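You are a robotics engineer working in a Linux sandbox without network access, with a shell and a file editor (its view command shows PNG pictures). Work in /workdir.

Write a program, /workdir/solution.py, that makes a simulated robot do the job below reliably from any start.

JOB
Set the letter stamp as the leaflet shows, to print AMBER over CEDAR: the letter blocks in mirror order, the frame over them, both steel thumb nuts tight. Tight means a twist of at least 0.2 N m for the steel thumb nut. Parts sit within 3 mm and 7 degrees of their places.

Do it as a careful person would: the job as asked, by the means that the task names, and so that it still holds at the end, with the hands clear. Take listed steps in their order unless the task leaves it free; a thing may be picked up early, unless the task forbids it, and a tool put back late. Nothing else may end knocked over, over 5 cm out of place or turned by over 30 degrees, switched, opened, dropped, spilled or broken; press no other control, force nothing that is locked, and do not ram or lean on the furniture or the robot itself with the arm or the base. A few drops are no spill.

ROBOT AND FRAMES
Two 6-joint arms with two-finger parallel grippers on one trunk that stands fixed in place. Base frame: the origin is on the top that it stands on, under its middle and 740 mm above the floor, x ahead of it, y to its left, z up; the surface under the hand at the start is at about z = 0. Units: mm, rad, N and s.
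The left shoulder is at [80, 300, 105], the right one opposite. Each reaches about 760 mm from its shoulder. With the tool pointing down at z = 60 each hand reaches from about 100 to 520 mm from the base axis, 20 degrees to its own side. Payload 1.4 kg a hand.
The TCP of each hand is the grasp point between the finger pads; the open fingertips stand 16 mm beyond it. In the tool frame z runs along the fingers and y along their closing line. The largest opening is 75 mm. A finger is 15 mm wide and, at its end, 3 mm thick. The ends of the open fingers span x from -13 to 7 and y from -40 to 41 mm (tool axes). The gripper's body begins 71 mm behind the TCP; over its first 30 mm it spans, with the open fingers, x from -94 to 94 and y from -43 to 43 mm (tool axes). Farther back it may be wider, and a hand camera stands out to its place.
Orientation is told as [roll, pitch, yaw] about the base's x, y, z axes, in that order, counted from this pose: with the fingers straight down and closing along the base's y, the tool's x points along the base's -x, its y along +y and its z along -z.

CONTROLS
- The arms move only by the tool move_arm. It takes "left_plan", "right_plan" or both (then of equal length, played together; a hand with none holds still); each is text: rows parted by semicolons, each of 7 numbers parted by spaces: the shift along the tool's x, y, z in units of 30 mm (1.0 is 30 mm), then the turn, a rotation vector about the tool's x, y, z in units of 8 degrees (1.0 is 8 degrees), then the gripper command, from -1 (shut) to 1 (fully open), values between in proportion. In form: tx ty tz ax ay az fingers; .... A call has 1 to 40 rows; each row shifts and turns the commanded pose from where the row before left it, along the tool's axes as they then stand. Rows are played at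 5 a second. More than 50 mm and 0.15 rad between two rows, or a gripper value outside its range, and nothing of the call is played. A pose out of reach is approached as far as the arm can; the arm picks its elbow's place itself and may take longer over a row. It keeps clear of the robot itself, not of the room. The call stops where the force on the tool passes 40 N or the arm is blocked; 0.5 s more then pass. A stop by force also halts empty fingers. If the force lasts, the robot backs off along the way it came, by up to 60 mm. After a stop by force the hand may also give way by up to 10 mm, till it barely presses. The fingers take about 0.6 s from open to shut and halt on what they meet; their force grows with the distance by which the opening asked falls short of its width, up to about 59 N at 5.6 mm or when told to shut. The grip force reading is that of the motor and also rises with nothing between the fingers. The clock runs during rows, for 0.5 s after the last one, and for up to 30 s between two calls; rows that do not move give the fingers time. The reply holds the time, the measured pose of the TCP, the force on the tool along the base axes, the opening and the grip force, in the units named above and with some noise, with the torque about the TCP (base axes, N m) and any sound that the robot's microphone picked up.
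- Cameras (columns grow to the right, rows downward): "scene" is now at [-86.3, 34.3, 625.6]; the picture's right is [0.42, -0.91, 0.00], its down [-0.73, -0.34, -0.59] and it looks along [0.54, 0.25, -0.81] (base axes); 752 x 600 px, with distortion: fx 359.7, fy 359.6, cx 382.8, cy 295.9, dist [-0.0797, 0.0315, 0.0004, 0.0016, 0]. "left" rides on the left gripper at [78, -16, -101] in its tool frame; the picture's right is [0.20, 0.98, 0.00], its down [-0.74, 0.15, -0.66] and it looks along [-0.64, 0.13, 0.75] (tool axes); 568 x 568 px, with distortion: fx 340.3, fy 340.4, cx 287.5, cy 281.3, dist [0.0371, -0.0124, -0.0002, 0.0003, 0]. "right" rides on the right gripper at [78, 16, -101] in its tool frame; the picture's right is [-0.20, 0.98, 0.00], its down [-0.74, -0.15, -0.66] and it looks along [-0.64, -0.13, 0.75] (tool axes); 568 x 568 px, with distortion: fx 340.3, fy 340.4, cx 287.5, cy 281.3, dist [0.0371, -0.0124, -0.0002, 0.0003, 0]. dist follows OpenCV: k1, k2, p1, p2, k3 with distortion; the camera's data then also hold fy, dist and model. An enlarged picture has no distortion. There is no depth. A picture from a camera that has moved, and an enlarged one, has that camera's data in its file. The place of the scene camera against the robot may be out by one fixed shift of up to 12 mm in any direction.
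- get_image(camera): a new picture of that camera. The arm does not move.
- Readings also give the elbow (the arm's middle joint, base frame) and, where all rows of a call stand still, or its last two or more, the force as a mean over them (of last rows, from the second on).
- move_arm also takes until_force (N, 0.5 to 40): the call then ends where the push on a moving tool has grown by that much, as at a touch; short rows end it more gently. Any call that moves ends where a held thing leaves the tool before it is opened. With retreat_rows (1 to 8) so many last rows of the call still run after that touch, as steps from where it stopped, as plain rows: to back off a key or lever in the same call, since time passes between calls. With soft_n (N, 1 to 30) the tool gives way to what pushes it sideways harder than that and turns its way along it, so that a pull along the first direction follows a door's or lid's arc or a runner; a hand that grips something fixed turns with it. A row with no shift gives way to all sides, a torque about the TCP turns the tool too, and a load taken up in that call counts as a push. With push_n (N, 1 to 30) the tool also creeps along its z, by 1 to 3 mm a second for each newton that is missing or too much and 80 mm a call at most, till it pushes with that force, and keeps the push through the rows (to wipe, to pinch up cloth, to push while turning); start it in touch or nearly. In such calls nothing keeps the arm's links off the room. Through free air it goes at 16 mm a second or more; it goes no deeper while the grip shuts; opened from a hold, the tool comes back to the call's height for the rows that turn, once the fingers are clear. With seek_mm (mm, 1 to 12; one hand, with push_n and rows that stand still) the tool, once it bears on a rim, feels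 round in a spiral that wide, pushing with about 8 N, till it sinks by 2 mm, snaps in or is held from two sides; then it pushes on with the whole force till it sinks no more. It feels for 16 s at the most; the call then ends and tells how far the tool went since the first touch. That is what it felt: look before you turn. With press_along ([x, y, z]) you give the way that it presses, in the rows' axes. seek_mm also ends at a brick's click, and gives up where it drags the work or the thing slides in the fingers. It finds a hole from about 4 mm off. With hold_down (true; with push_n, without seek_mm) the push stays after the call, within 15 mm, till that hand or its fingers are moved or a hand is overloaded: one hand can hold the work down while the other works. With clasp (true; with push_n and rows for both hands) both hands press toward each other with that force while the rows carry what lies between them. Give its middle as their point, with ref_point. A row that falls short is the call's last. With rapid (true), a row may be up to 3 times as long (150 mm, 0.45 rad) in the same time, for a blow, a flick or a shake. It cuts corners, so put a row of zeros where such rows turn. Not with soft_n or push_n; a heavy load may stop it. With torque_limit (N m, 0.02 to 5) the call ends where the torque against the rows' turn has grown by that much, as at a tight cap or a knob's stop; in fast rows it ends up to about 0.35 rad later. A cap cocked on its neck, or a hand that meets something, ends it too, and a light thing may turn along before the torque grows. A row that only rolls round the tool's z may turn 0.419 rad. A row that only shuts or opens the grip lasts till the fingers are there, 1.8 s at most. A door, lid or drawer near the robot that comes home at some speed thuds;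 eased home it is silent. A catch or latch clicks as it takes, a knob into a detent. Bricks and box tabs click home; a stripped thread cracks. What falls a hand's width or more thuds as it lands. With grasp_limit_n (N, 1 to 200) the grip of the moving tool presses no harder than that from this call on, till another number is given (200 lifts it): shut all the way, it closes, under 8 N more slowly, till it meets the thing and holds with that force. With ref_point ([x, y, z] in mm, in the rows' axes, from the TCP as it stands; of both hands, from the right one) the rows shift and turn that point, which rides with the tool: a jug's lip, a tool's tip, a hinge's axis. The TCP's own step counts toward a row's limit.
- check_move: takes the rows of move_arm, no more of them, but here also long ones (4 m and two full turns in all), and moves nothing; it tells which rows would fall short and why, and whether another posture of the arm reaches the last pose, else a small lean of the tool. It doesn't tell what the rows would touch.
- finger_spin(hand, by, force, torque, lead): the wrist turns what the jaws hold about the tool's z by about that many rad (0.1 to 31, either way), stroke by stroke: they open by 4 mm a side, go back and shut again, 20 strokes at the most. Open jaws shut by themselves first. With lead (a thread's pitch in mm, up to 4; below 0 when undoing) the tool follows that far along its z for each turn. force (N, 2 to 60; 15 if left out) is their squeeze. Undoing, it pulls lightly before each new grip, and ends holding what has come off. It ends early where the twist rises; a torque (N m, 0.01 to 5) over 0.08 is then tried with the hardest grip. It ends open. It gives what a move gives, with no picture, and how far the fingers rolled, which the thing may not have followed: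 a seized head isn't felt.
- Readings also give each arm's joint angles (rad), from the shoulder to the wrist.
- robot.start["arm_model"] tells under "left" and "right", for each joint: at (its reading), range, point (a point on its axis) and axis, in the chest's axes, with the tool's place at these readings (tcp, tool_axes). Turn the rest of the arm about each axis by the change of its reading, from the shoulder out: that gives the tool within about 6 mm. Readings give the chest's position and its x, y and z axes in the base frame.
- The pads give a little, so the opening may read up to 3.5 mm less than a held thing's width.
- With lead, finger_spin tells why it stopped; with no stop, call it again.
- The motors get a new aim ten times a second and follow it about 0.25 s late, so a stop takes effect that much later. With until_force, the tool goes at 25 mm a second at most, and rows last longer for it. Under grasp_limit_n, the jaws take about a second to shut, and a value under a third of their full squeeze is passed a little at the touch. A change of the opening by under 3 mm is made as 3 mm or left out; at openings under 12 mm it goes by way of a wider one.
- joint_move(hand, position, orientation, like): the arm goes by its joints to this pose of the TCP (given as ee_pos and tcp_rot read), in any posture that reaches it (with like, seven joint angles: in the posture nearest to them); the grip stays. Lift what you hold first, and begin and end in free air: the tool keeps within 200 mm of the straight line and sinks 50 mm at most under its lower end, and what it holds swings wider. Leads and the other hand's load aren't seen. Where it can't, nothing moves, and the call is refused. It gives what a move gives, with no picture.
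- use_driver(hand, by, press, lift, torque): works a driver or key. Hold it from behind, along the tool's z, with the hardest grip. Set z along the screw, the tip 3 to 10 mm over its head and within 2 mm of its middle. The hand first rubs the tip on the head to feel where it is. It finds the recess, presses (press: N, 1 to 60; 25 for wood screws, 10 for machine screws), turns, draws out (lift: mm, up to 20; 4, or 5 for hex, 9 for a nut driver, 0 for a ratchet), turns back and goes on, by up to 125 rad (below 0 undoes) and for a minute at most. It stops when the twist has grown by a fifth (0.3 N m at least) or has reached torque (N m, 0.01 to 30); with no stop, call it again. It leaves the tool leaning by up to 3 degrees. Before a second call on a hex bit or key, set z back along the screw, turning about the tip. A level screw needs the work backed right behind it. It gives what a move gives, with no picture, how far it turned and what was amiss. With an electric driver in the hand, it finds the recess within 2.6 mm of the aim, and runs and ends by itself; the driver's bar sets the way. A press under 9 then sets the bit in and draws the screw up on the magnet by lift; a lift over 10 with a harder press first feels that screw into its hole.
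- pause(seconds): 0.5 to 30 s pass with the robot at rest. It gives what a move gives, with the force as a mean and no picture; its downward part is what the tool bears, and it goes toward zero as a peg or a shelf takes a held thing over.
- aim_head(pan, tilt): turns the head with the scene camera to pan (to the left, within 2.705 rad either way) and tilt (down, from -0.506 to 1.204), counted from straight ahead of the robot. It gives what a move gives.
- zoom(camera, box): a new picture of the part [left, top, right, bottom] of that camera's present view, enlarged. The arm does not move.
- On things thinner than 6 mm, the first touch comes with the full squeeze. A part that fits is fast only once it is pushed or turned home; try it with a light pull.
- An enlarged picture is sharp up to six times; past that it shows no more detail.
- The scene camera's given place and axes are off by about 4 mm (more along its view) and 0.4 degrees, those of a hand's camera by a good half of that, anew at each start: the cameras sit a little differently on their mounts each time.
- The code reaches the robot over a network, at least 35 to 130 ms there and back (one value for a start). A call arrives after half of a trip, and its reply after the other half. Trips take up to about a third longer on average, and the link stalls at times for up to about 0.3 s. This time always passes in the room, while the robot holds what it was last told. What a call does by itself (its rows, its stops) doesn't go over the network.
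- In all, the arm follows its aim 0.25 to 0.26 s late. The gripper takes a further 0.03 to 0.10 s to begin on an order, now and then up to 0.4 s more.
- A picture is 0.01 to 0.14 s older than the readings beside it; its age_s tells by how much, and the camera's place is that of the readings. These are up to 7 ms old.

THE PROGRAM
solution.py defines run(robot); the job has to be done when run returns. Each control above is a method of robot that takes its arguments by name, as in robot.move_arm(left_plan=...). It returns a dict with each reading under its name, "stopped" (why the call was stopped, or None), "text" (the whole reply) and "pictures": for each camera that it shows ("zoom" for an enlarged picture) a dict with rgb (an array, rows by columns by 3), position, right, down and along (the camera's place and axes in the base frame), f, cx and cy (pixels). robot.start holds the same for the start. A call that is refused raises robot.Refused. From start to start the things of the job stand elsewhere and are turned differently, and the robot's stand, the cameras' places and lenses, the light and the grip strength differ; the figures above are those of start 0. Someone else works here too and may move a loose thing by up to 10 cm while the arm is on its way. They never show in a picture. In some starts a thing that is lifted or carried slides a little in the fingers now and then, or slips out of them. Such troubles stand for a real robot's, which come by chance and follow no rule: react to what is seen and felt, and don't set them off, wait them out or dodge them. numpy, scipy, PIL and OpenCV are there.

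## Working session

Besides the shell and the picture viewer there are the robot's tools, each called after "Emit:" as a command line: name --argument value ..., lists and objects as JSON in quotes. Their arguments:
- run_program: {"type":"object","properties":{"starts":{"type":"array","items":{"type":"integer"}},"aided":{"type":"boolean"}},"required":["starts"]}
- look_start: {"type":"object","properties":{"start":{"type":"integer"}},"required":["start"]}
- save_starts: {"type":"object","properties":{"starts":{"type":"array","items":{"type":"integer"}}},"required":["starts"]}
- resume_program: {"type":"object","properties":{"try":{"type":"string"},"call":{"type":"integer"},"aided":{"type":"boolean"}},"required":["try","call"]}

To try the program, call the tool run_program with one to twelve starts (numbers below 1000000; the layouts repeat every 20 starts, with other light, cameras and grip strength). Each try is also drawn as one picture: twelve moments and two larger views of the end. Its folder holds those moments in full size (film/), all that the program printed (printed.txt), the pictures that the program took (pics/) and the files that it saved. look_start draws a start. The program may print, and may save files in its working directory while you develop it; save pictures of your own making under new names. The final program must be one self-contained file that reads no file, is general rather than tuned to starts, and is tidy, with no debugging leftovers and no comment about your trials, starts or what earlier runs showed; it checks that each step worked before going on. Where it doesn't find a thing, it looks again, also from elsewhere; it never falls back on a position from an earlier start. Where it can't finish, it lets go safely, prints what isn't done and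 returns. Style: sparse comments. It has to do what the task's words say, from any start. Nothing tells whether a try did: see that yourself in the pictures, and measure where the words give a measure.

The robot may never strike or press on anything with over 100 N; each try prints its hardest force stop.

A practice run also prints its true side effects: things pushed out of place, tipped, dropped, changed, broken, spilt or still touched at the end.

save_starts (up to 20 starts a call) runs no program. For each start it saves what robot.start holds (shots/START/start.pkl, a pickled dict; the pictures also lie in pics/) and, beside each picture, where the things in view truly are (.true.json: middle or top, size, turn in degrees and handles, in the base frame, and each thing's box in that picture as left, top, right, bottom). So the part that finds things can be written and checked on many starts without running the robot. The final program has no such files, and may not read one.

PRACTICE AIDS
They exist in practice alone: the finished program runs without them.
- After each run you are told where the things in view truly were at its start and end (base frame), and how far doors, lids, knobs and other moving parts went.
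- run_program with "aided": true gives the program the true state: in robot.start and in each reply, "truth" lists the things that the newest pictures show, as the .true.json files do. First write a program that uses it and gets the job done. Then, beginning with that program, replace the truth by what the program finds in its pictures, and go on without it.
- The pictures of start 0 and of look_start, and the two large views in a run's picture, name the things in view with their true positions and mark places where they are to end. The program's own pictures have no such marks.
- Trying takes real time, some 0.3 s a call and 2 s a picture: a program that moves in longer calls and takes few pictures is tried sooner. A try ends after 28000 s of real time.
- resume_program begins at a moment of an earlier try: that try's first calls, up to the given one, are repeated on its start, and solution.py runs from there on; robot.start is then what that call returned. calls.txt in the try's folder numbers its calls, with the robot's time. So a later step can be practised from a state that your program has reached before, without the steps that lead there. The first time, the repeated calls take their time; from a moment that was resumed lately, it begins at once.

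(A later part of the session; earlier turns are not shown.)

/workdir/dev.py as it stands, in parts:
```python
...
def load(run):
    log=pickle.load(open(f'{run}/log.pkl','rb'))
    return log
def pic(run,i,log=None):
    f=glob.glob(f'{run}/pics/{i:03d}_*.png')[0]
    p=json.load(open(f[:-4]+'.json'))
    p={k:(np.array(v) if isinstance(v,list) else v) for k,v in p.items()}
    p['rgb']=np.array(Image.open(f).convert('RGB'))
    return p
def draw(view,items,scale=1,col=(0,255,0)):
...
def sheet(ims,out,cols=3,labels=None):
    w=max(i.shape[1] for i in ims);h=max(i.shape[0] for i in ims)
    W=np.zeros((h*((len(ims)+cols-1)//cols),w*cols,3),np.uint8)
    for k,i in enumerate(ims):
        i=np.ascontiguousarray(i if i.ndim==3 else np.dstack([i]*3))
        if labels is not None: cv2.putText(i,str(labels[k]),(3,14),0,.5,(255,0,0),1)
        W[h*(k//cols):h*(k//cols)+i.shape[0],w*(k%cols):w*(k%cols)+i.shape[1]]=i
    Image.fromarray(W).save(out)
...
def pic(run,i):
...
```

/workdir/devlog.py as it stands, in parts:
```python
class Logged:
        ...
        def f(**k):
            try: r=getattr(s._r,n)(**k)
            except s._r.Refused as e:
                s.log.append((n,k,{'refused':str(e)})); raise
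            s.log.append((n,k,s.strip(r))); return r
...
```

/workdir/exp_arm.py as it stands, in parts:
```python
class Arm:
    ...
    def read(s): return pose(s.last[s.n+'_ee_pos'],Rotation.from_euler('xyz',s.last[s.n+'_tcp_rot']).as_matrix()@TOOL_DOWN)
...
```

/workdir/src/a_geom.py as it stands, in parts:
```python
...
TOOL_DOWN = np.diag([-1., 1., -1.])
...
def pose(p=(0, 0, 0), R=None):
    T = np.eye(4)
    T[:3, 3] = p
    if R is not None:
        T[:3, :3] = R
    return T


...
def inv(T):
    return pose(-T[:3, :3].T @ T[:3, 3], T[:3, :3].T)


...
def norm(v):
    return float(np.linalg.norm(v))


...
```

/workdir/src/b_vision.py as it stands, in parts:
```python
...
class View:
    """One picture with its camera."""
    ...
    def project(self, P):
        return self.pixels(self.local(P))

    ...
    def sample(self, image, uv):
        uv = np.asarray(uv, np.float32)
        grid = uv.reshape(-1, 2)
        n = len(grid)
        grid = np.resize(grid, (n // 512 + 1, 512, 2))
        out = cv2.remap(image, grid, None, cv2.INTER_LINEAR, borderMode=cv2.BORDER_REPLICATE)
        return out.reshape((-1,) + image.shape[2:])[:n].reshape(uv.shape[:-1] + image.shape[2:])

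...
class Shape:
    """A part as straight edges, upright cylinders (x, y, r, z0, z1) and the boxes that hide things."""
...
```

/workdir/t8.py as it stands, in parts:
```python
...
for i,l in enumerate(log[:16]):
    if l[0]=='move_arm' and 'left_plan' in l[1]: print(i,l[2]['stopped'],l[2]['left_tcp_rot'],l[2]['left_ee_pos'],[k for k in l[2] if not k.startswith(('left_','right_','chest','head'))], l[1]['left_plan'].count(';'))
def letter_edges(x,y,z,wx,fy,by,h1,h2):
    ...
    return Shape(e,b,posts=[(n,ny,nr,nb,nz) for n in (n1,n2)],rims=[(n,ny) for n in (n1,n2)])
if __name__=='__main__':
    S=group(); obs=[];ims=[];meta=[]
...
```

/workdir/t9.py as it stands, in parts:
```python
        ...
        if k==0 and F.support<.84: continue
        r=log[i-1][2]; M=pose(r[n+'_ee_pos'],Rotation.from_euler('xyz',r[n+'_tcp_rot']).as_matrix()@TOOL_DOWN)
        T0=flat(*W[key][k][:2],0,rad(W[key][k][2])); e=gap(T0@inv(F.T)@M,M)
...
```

View /tmp/a.png

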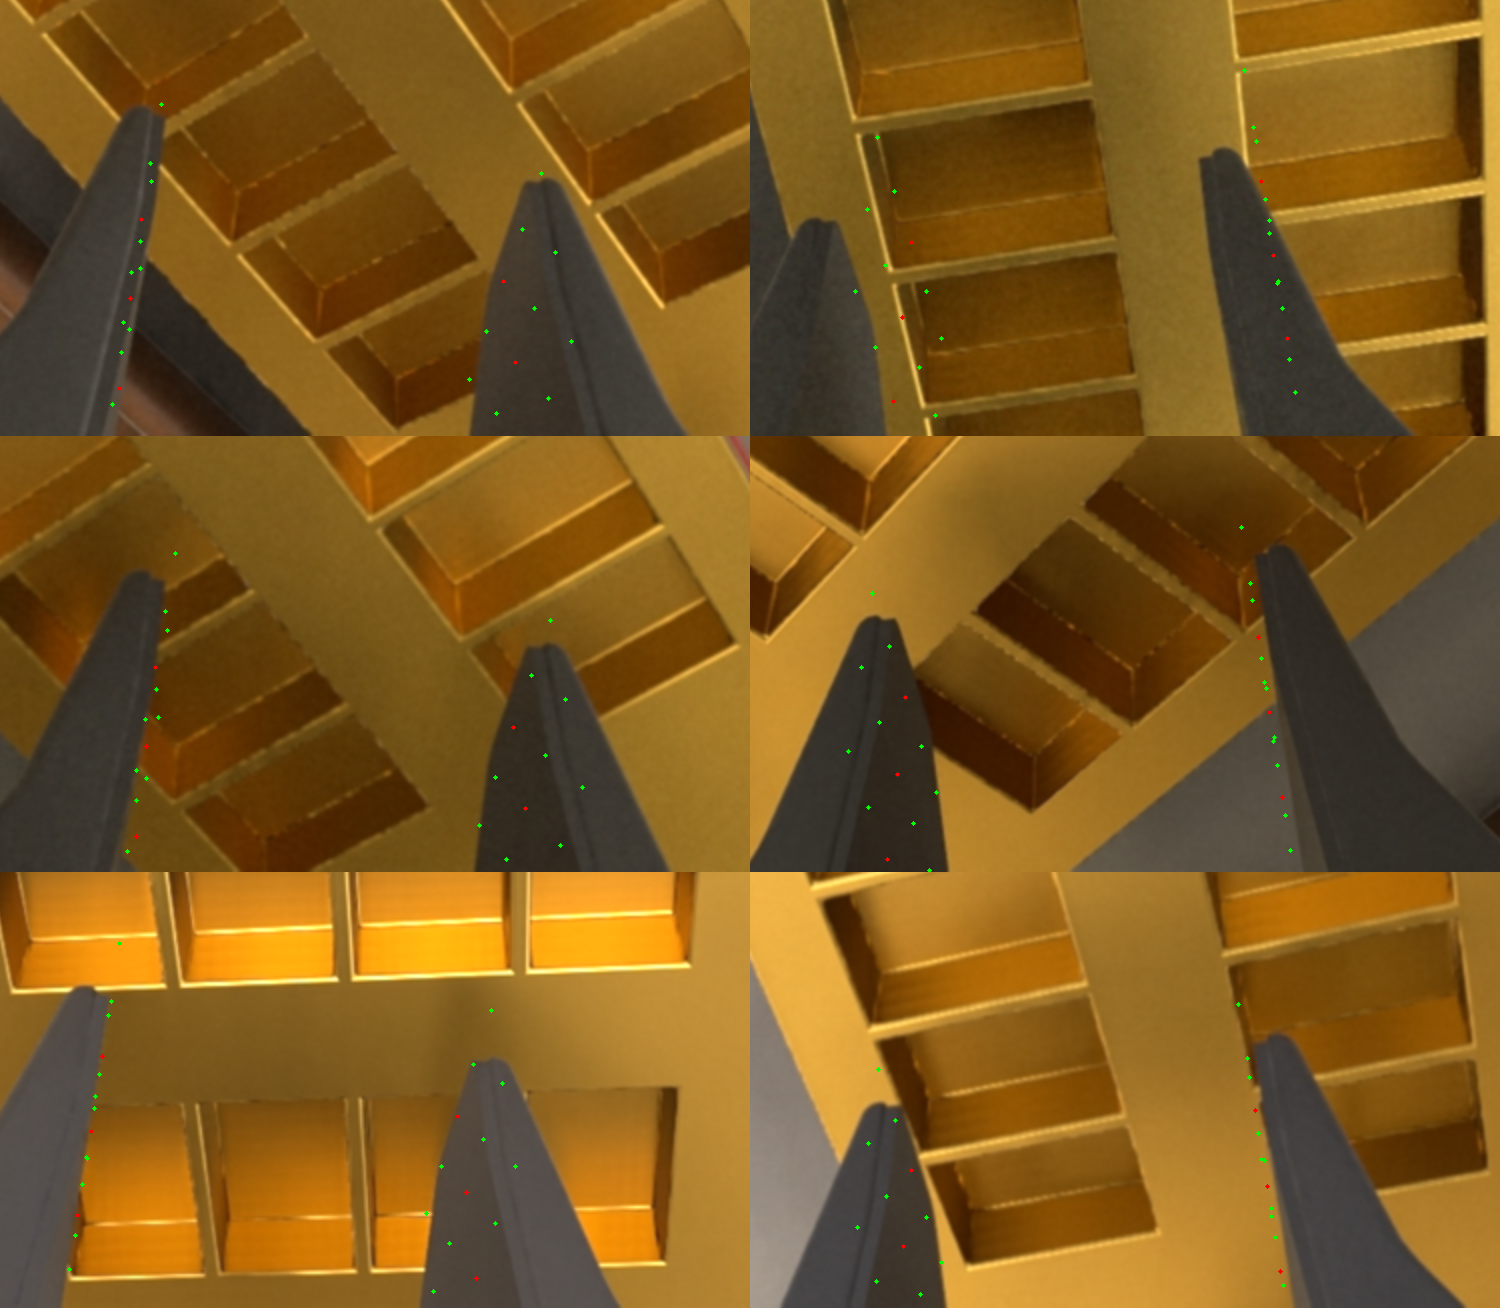

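```bash
cd /workdir; cat dimfit.py; cat > u1.py <<'E'
exec(open('src/a_geom.py').read()+open('src/b_vision.py').read())
from dev import *
run='runs/006_start16'
ims=[np.clip(pic(run,i)['rgb']*1.6,0,255).astype(np.uint8) for i in (6,11,16)]
log=load('runs/009_start14')
idx=[i for i,l in enumerate(log) if l[0]=='zoom'][:3]
ims+=[cv2.resize(np.clip(pic('runs/009_start14',i)['rgb']*1.5,0,255).astype(np.uint8)[:568,92:660],(568,568)) for i in idx]
sheet(ims,'/tmp/a.png',3)
E
python u1.py
```

```text
def dimfit(make,par,free,obs,widths=(8,5,3,2,2),pose_spread=(20,20,20,.2,.2,.2),others=None):
    """obs: list of [views, T]; joint fit of the free dims"""
    par=dict(par)
    for width in widths:
        S=make(**par); nP=len(free); blocks=[]
        for oi,(views,T) in enumerate(obs):
            Js=[];Ks=[];pl=[];wt=[]
            for v in views:
                eye=apply(inv(T),v.T[:3,3])
                E=S.outline(eye); Ed=[make(**{**par,k:par[k]+.01}).outline(eye) for k in free]
                ends=v.project(apply(T,E)); ln=np.linalg.norm(ends[:,1]-ends[:,0],axis=1)
                cnt=np.clip(np.rint(ln/10),1,60).astype(int)*(ln>3); wh=np.repeat(np.arange(len(E)),cnt)
                t=((np.arange(len(wh))-np.repeat(np.cumsum(cnt)-cnt,cnt)+.5)/cnt[wh])[:,None]
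                pts=lambda E:E[wh,0]*(1-t)+E[wh,1]*t
                P=pts(E); half=(E[wh,1]-E[wh,0])/cnt[wh,None]*.4; W=apply(T,P)
                keep=~hidden(P,eye,S.boxes)&v.shows(v.project(W),4)
                if keep.sum()<3: continue
                o,s,sl=edge_profiles(v,W[keep],half[keep]@T[:3,:3].T,width+1)
                p,w=edge_peaks(o,s)
                Js.append(np.c_[sl,np.cross(W[keep]-T[:3,3],sl)])
                Ks.append(np.stack([(((pts(e)-P)[keep]*100)@T[:3,:3].T*sl).sum(1) for e in Ed],1)); pl.append(p); wt.append(w)
            blocks.append([np.concatenate(a) for a in (Js,Ks,pl,wt)])
        N=nP+6*len(obs); d=np.zeros(N)
        for sc in (.55,.5,.45,.4,.35,.3,.3,.3):
            H=np.diag(np.r_[np.full(nP,1/9.),np.tile(1/np.array(pose_spread)**2,len(obs))]); g=-H@d; sup=[]
            for i,(J,K,p,w) in enumerate(blocks):
                idx=np.r_[np.arange(nP),nP+6*i+np.arange(6)]; A=np.c_[K,J]
                miss=p-(A@d[idx])[:,None]; sg=max(width*sc,.7)
                vote=w*np.exp(-.5*(miss/sg)**2); tot=vote.sum(1); tr=tot/(tot+.15)/sg**2
                H[np.ix_(idx,idx)]+=(A*tr[:,None]).T@A; g[idx]+=A.T@(tr*(vote*miss).sum(1)/(tot+1e-9)); sup.append(np.minimum(vote.max(1)*2,1).mean())
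            d+=np.linalg.solve(H,g)
        for k,x in zip(free,d): par[k]+=x
        for i in range(len(obs)): obs[i][1]=nudged(obs[i][1],d[nP+6*i:nP+6*i+6])
        print(width,{k:round(float(par[k]),2) for k in free},np.mean(sup).round(3))
    return par
```

View /tmp/a.png

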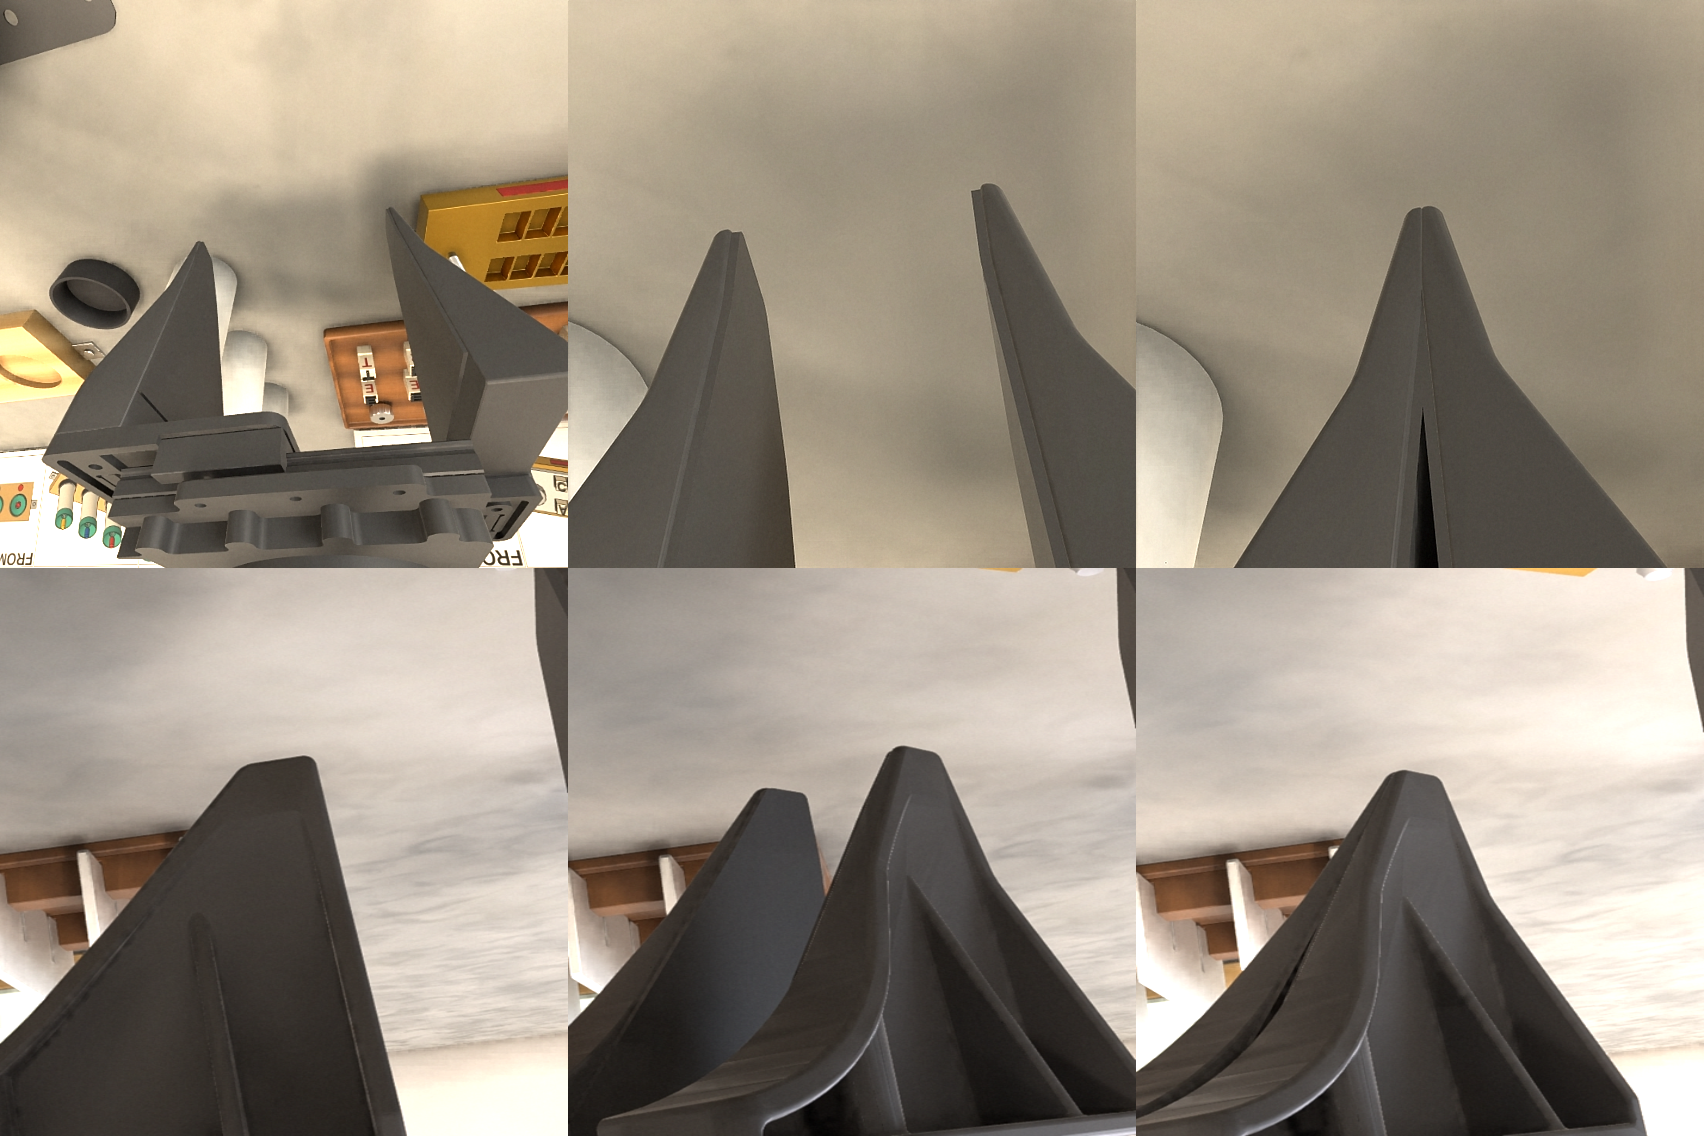

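```bash
cd /workdir; cat > u2.py <<'E'
exec(open('src/a_geom.py').read()+open('src/b_vision.py').read())
from dev import *
def read(r,n): return pose(r[n+'_ee_pos'],Rotation.from_euler('xyz',r[n+'_tcp_rot']).as_matrix()@TOOL_DOWN)
def toolview(p,r,n):
    v=View(p); v.T=inv(read(r,n))@v.T; v.opening=r[n+'_width']; return v
def edges(par,opening,cam_y):
    p=par; E=[]
    for s in (-1,1):
        y0=opening/2
        outer=[(p['ox0'],y0+p['oy0'],p['oz0']),(p['ox1'],y0+p['oy1'],p['oz1']),(p['ox2'],y0+p['oy2'],-45)]
        far=[(p['fx0'],y0,p['fz0']),(p['fx1'],y0,p['fz1']),(p['fx2'],y0,-45)]
        near=[(p['nx0'],y0,p['fz0']),(p['nx2'],y0,-45)]
        tip=[(p['fx0'],y0,p['tz']),(p['fx0'],y0+2.5,p['tz'])]
        L=[outer,tip]
        if y0-s*cam_y>3: L.append(far)
        if y0-s*cam_y<-3: L.append(near)
        for l in L:
            l=np.array(l)*[1,s,1]; E+=list(zip(l,l[1:]))
    return np.array(E)
par=dict(ox0=-2,oy0=3,oz0=16,ox1=5,oy1=6,oz1=-2,ox2=18,oy2=23,fx0=-6.5,fz0=16,fx1=-12,fz1=-2,fx2=-20,nx0=0.5,nx2=18,tz=16)
def ov(v,T,par,sc=1):
    S=Shape(edges(par,v.opening,v.T[1,3]),[])
    return draw(v,[(S,T)],sc)
if __name__=='__main__':
    run='runs/006_start16'; log=load(run)
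    ims=[]
    for n,I in (('right',(6,11,16)),('left',(23,28,33))):
        for i in I:
            v=toolview(pic(run,i),log[i][2] if n+'_width' in log[i][2] else [l for l in log[:i] if l[0]=='move_arm'][-1][2],n); v.rgb*=1.5; print(v.opening,v.T[:3,3])
            ims.append(ov(v,np.eye(4),par,.9))
    sheet(ims,'/tmp/a.png',3)
E
python u2.py; python -c "
import pickle;l=pickle.load(open('runs/006_start16/log.pkl','rb'));print(l[6][2].keys(),l[6][2]['pictures'])"
```

```text
75.0 [  77.93   16.29 -100.18]
25.0 [  77.85   16.33 -100.34]
0.0 [  77.67   16.35 -100.44]
75.0 [  78.3   -16.04 -101.02]
25.0 [  78.12  -16.09 -100.81]
0.0 [  78.47  -16.45 -100.91]
dict_keys(['stopped', 'text', 'taken', 'truth', 'pictures']) {'right': {'position': array([  91.8, -114.8,  202. ]), 'right': array([0.1968, 0.9805, 0.0032]), 'down': array([ 0.7443, -0.1515,  0.6504]), 'along': array([ 0.6382, -0.1257, -0.7596]), 'f': 340.3, 'cx': 287.5, 'cy': 281.3, 'fy': 340.4, 'dist': array([ 0.0371, -0.0124, -0.0002,  0.0003,  0.    ]), 'model': 'radial', 'age_s': 0.041}}
```

View /tmp/a.png

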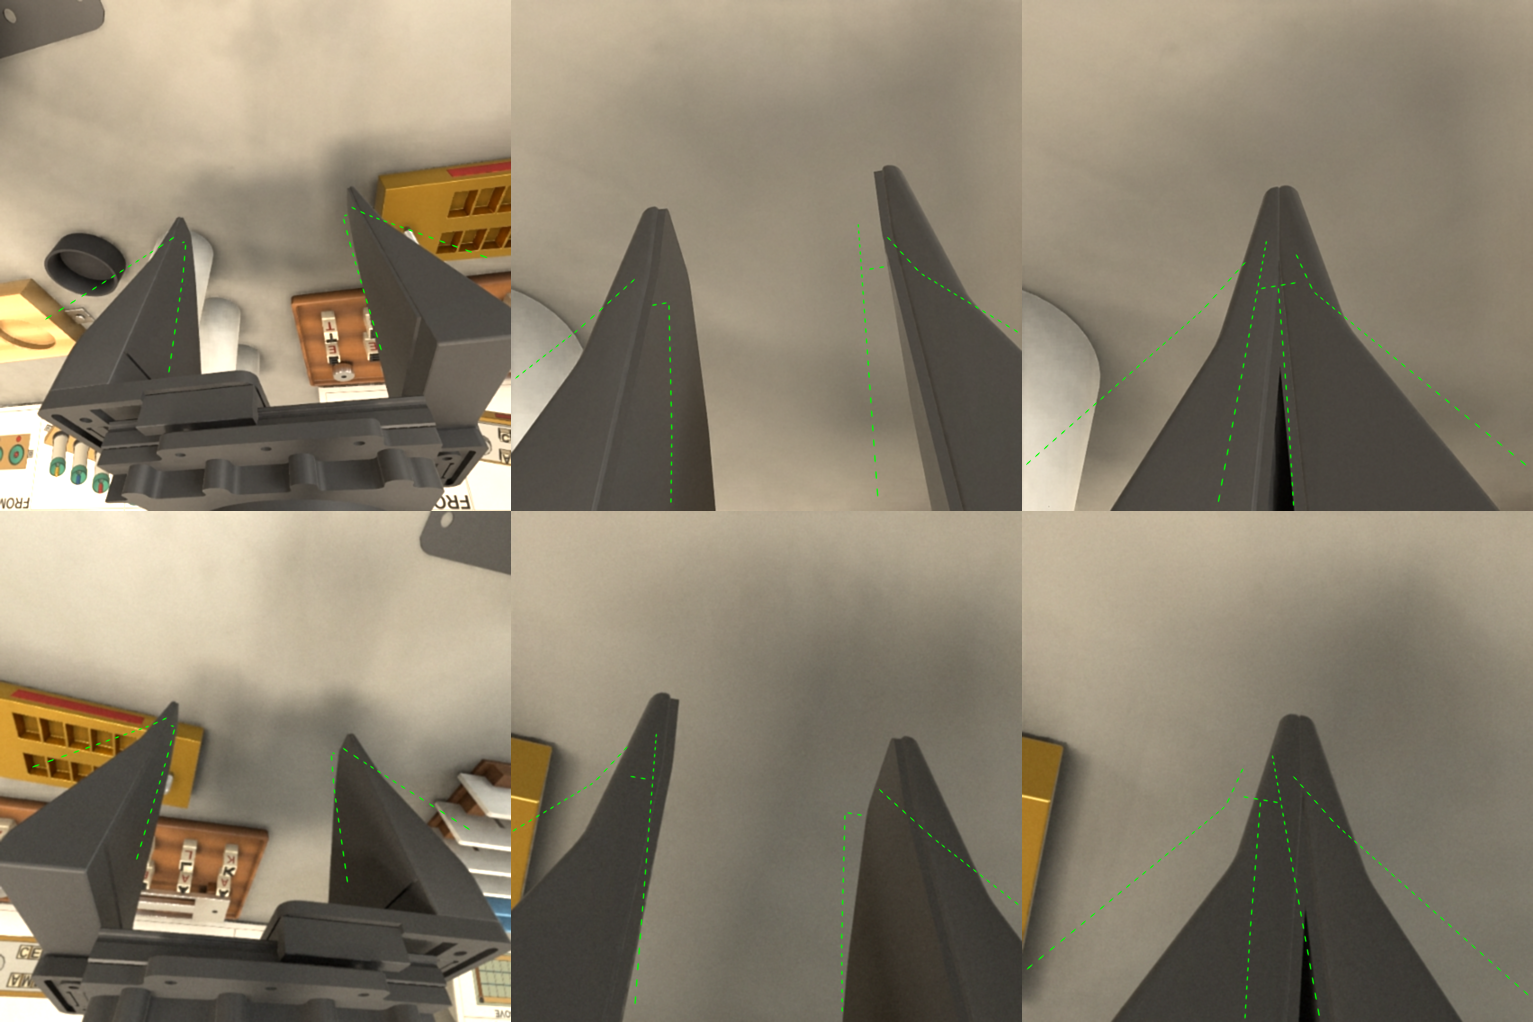

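```bash
cd /workdir; cat > u3.py <<'E'
exec(open('u2.py').read().split("if __name__")[0])
def tip(v,guess):
    u=v.project(np.array(guess,float)); u0,v0=int(u[0]),int(u[1]); r=26
    g=v.rgb[v0-r:v0+r+30,u0-r:u0+r].mean(2)
    g=cv2.resize(g,None,fx=4,fy=4,interpolation=cv2.INTER_CUBIC)
    fin=np.median(g[-60:,80:130]); bg=np.median(g[:40])
    if bg-fin<25: return None
    m=(g<(fin+bg)/2).astype(np.uint8); n,l=cv2.connectedComponents(m); k=np.bincount(l[-60:,80:130].ravel())[1:].argmax()+1
    ys,xs=np.nonzero(l==k); y=ys.min()
    if y<5: return None
    return np.array([xs[ys<y+4].mean()/4-.375+u0-r,y/4-.5+v0-r])
out=[]
for s in range(20):
    st=pickle.load(open(f'shots/{s}/start.pkl','rb'))
    for n in ('left','right'):
        v=toolview(st['pictures'][n],st,n)
        a,b=tip(v,(5,-39.5,17)),tip(v,(5,39.5,17))
        if a is None or b is None: continue
        K=np.array([[v.f[0],0,v.c[0]],[0,v.f[1],v.c[1]],[0,0,1]])
        d=np.c_[cv2.undistortPoints(np.array([[a],[b]]),K,v.dist)[:,0],[1,1]]@v.T[:3,:3].T
        t,res,*_=np.linalg.lstsq(np.c_[-d[0],d[1]],[0,79,0],rcond=None)
        P=v.T[:3,3]+(d[0]*t[0]+d[1]*t[1])/2
        out.append([n=='left',*P,np.sqrt(res[0]),*v.T[:3,3]])
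out=np.array(out); print(out)
for k in (0,1):
    o=out[(out[:,0]==k)&(out[:,4]<1.5)]; print(len(o),o.mean(0),np.median(o,0),o.std(0))
E
python u3.py
```

```text
[[   0.      3.47    9.5    20.68    0.11   77.68   16.31 -100.09]
 [   0.      0.25   -0.63   16.39    0.83   77.68   16.31 -100.18]
 [   1.      8.33   -9.92   19.6     1.76   78.14  -15.97 -100.73]
 [   0.      4.92    0.19   18.52    0.21   78.25   16.36 -100.29]]
3 [   0.      2.88    3.02   18.53    0.38   77.87   16.33 -100.19] [   0.      3.47    0.19   18.52    0.21   77.68   16.31 -100.18] [0.   1.95 4.59 1.75 0.32 0.27 0.03 0.08]
0 [nan nan nan nan nan nan nan nan] [nan nan nan nan nan nan nan nan] [nan nan nan nan nan nan nan nan]/workdir/u3.py:26: RuntimeWarning: Mean of empty slice.
  o=out[(out[:,0]==k)&(out[:,4]<1.5)]; print(len(o),o.mean(0),np.median(o,0),o.std(0))
numpy/_core/_methods.py:136: RuntimeWarning: invalid value encountered in divide
  ret = um.true_divide(
numpy/_core/fromnumeric.py:3860: RuntimeWarning: Mean of empty slice.
  return _methods._mean(a, axis=axis, dtype=dtype,
numpy/_core/_methods.py:222: RuntimeWarning: Degrees of freedom <= 0 for slice
  ret = _var(a, axis=axis, dtype=dtype, out=out, ddof=ddof,
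numpy/_core/_methods.py:180: RuntimeWarning: invalid value encountered in divide
  arrmean = um.true_divide(arrmean, div, out=arrmean,
numpy/_core/_methods.py:211: RuntimeWarning: invalid value encountered in divide
  ret = um.true_divide(
```

```bash
cd /workdir; cat > u4.py <<'E'
exec(open('u2.py').read().split("if __name__")[0])
run='runs/006_start16'; log=load(run)
V={}
for i in (6,8,10,11,13,15,16):
    V[i]=toolview(pic(run,i),[l for l in log[:i] if l[0]=='move_arm'][-1][2],'right')
def tri(obs):
    A=[];b=[]
    for i,s,uv in obs:
        v=V[i]; K=np.array([[v.f[0],0,v.c[0]],[0,v.f[1],v.c[1]],[0,0,1]])
        d=v.T[:3,:3]@np.r_[cv2.undistortPoints(np.array([[uv]],float),K,v.dist)[0,0],1]; d/=norm(d)
        o=v.T[:3,3]-[0,s*v.opening/2,0]; d=d*[1,s,1]; o=o*[1,s,1]
        M=np.eye(3)-np.outer(d,d); A.append(M); b.append(M@o)
    return np.linalg.lstsq(np.vstack(A),np.concatenate(b),rcond=None)[0]
for s,obs in dict(top=[(6,-1,(200,241)),(11,-1,(156,229)),(16,-1,(281,208))],top2=[(6,1,(391,207)),(11,1,(420,184)),(16,1,(293,206))],
  kink=[(6,-1,(178,284)),(11,-1,(76,403)),(16,-1,(217,380))],kink2=[(6,1,(417,243)),(11,1,(510,337)),(16,1,(362,358))],
  fk=[(6,-1,(212,258)),(11,-1,(197,303))],ft=[(6,-1,(206,243)),(11,-1,(174,232))]).items():
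    print(s,tri([(i,k,uv) for i,k,uv in obs]))
ims=[cv2.resize(np.clip(V[i].rgb*1.6,0,255).astype(np.uint8)[190:460,60:560],None,fx=1.7,fy=1.7,interpolation=cv2.INTER_CUBIC) for i in (6,8,10,13)]
sheet(ims,'/tmp/a.png',2)
E
python u4.py
```

```text
top [ 6.82 -1.93 17.14]
top2 [ 8.18  4.17 14.76]
kink [-0.29  6.44 -0.74]
kink2 [ 1.17  9.62 -2.41]
fk [-4.82 -2.74 19.88]
ft [ 2.04 -1.74 23.25]
```

```bash
cd /workdir; cat > u5.py <<'E'
exec(open('u2.py').read().split("if __name__")[0])
run='runs/006_start16'; log=load(run)
im=np.clip(pic(run,6)['rgb']*1.6,0,255).astype(np.uint8)[190:460,60:560]
im=cv2.resize(im,None,fx=3,fy=3,interpolation=cv2.INTER_CUBIC)
Image.fromarray(im).save('/tmp/a.png')
E
python u5.py
```

```text
(no output)
```

View /tmp/a.png

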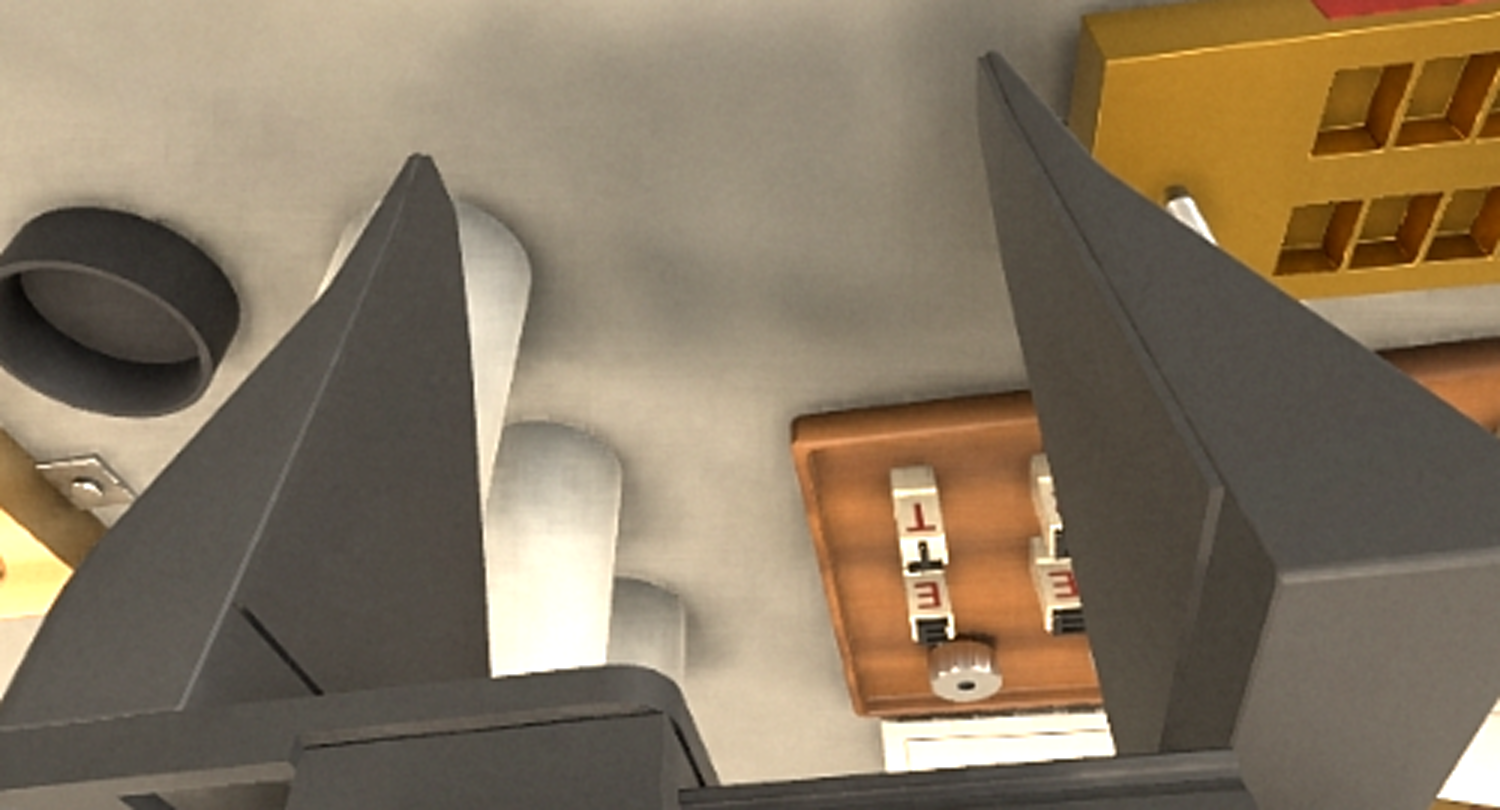

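```bash
cd /workdir; cat > u6.py <<'E'
exec(open('u2.py').read().split("if __name__")[0])
run='runs/006_start16'; log=load(run)
v=toolview(pic(run,6),[l for l in log[:6] if l[0]=='move_arm'][-1][2],'right')
K=np.array([[v.f[0],0,v.c[0]],[0,v.f[1],v.c[1]],[0,0,1]])
def ray(p):
    uv=(np.array(p)+.5)/3-.5+(60,190)
    return v.T[:3,:3]@np.r_[cv2.undistortPoints(np.array([[uv]],float),K,v.dist)[0,0],1]
def two(a,b,sep):
    a,b=ray(a),ray(b); t=np.linalg.lstsq(np.c_[-a,b],[0,sep,0],rcond=None)[0]; return v.T[:3,3]+(a*t[0]+b*t[1])/2, a*t[0]-b*t[1]
print('neartip',two((422,156),(980,58),75)); print('top',two((415,153),(992,52),79)); print('farkink',two((457,208),(978,135),75)); print('outer kink',two((335,275),(1100,167),86))
for dy in (-2,-3.5):
  for p,y in (((422,156),-1),((433,157),-1),((457,208),-1),((490,670),-1),((237,600),-1),((980,58),1),((978,140),1),((1115,750),1),((1222,485),1)):
    d=ray(p); o=v.T[:3,3]+[0,dy,0]; print(dy,p,o+d*(y*37.5-o[1])/d[1])
E
python u6.py
```

```text
neartip (array([ 6.98,  2.58, 16.25]), array([  0.12, -75.  ,   0.07]))
top (array([ 5.98,  2.63, 18.9 ]), array([  0.2 , -79.  ,   0.12]))
farkink (array([-5.64,  2.67, 19.17]), array([  1.69, -74.94,   1.19]))
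outer kink (array([  8.62,   3.62, -10.58]), array([  1.36, -85.97,   1.06]))
-2 (422, 156) [  6.24 -37.5   17.6 ]
-2 (433, 157) [  3.73 -37.5   20.94]
-2 (457, 208) [ -5.92 -37.5   21.4 ]
-2 (490, 670) [-44.65 -37.5  -30.97]
-2 (237, 600) [ 10.43 -37.5  -53.34]
-2 (980, 58) [ 8.64 37.5  13.4 ]
-2 (978, 140) [-5.06 37.5  15.45]
-2 (1115, 750) [-42.09  37.5  -49.22]
-2 (1222, 485) [ 17.91  37.5  -58.7 ]
-3.5 (422, 156) [  8.32 -37.5   14.19]
-3.5 (433, 157) [  5.88 -37.5   17.43]
-3.5 (457, 208) [ -3.5  -37.5   17.88]
-3.5 (490, 670) [-41.1  -37.5  -32.98]
-3.5 (237, 600) [ 12.39 -37.5  -54.7 ]
-3.5 (980, 58) [ 4.16 37.5  20.74]
-3.5 (978, 140) [-10.43  37.5   22.92]
-3.5 (1115, 750) [-49.84  37.5  -45.92]
-3.5 (1222, 485) [ 14.03  37.5  -56.02]
```

```bash
cd /workdir; cat > u7.py <<'E'
exec(open('u2.py').read().split("if __name__")[0])
run='runs/009_start14'; log=load(run)
idx=[i for i,l in enumerate(log) if l[0]=='zoom'][:3]
ims=[]
for i in idx:
    r=[l for l in log[:i] if l[0]=='move_arm'][-1][2]; cam=log[i][1]['camera']
    print(cam,r['left_ee_pos'],r['right_ee_pos'],r['left_width'],r['right_width'])
    n='right' if cam=='left' else 'left'
    v=toolview(pic(run,i),r,n); print(v.T[:3,3])
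    s=np.sign(v.T[1,3])
    X,Z=np.meshgrid(np.arange(-50,30,.16),np.arange(-50,40,.16))
    im=v.sample(v.rgb,v.project(np.stack([X,X*0+s*v.opening/2,Z],-1)))
    im=np.clip(im*1.6,0,255).astype(np.uint8)
    for k in range(0,90,10):
        im[int(k/.16)]=(0,255,0)
        if k<80: im[:,int(k/.16)]=(0,255,0)
    ims.append(im)
sheet(ims,'/tmp/a.png',3)
E
python u7.py
```

```text
right [197.0, 77.1, 81.2] [199.8, -75.7, 111.7] 25.2 75.1
[  12.95 -274.93  -66.64]
right [199.6, 74.7, 80.2] [199.7, -75.8, 111.6] 25.2 75.1
[-221.63 -159.08  -68.68]
right [199.5, 75.3, 79.7] [199.7, -75.8, 111.5] 0.0 75.1
[-222.52 -158.65  -69.63]
```

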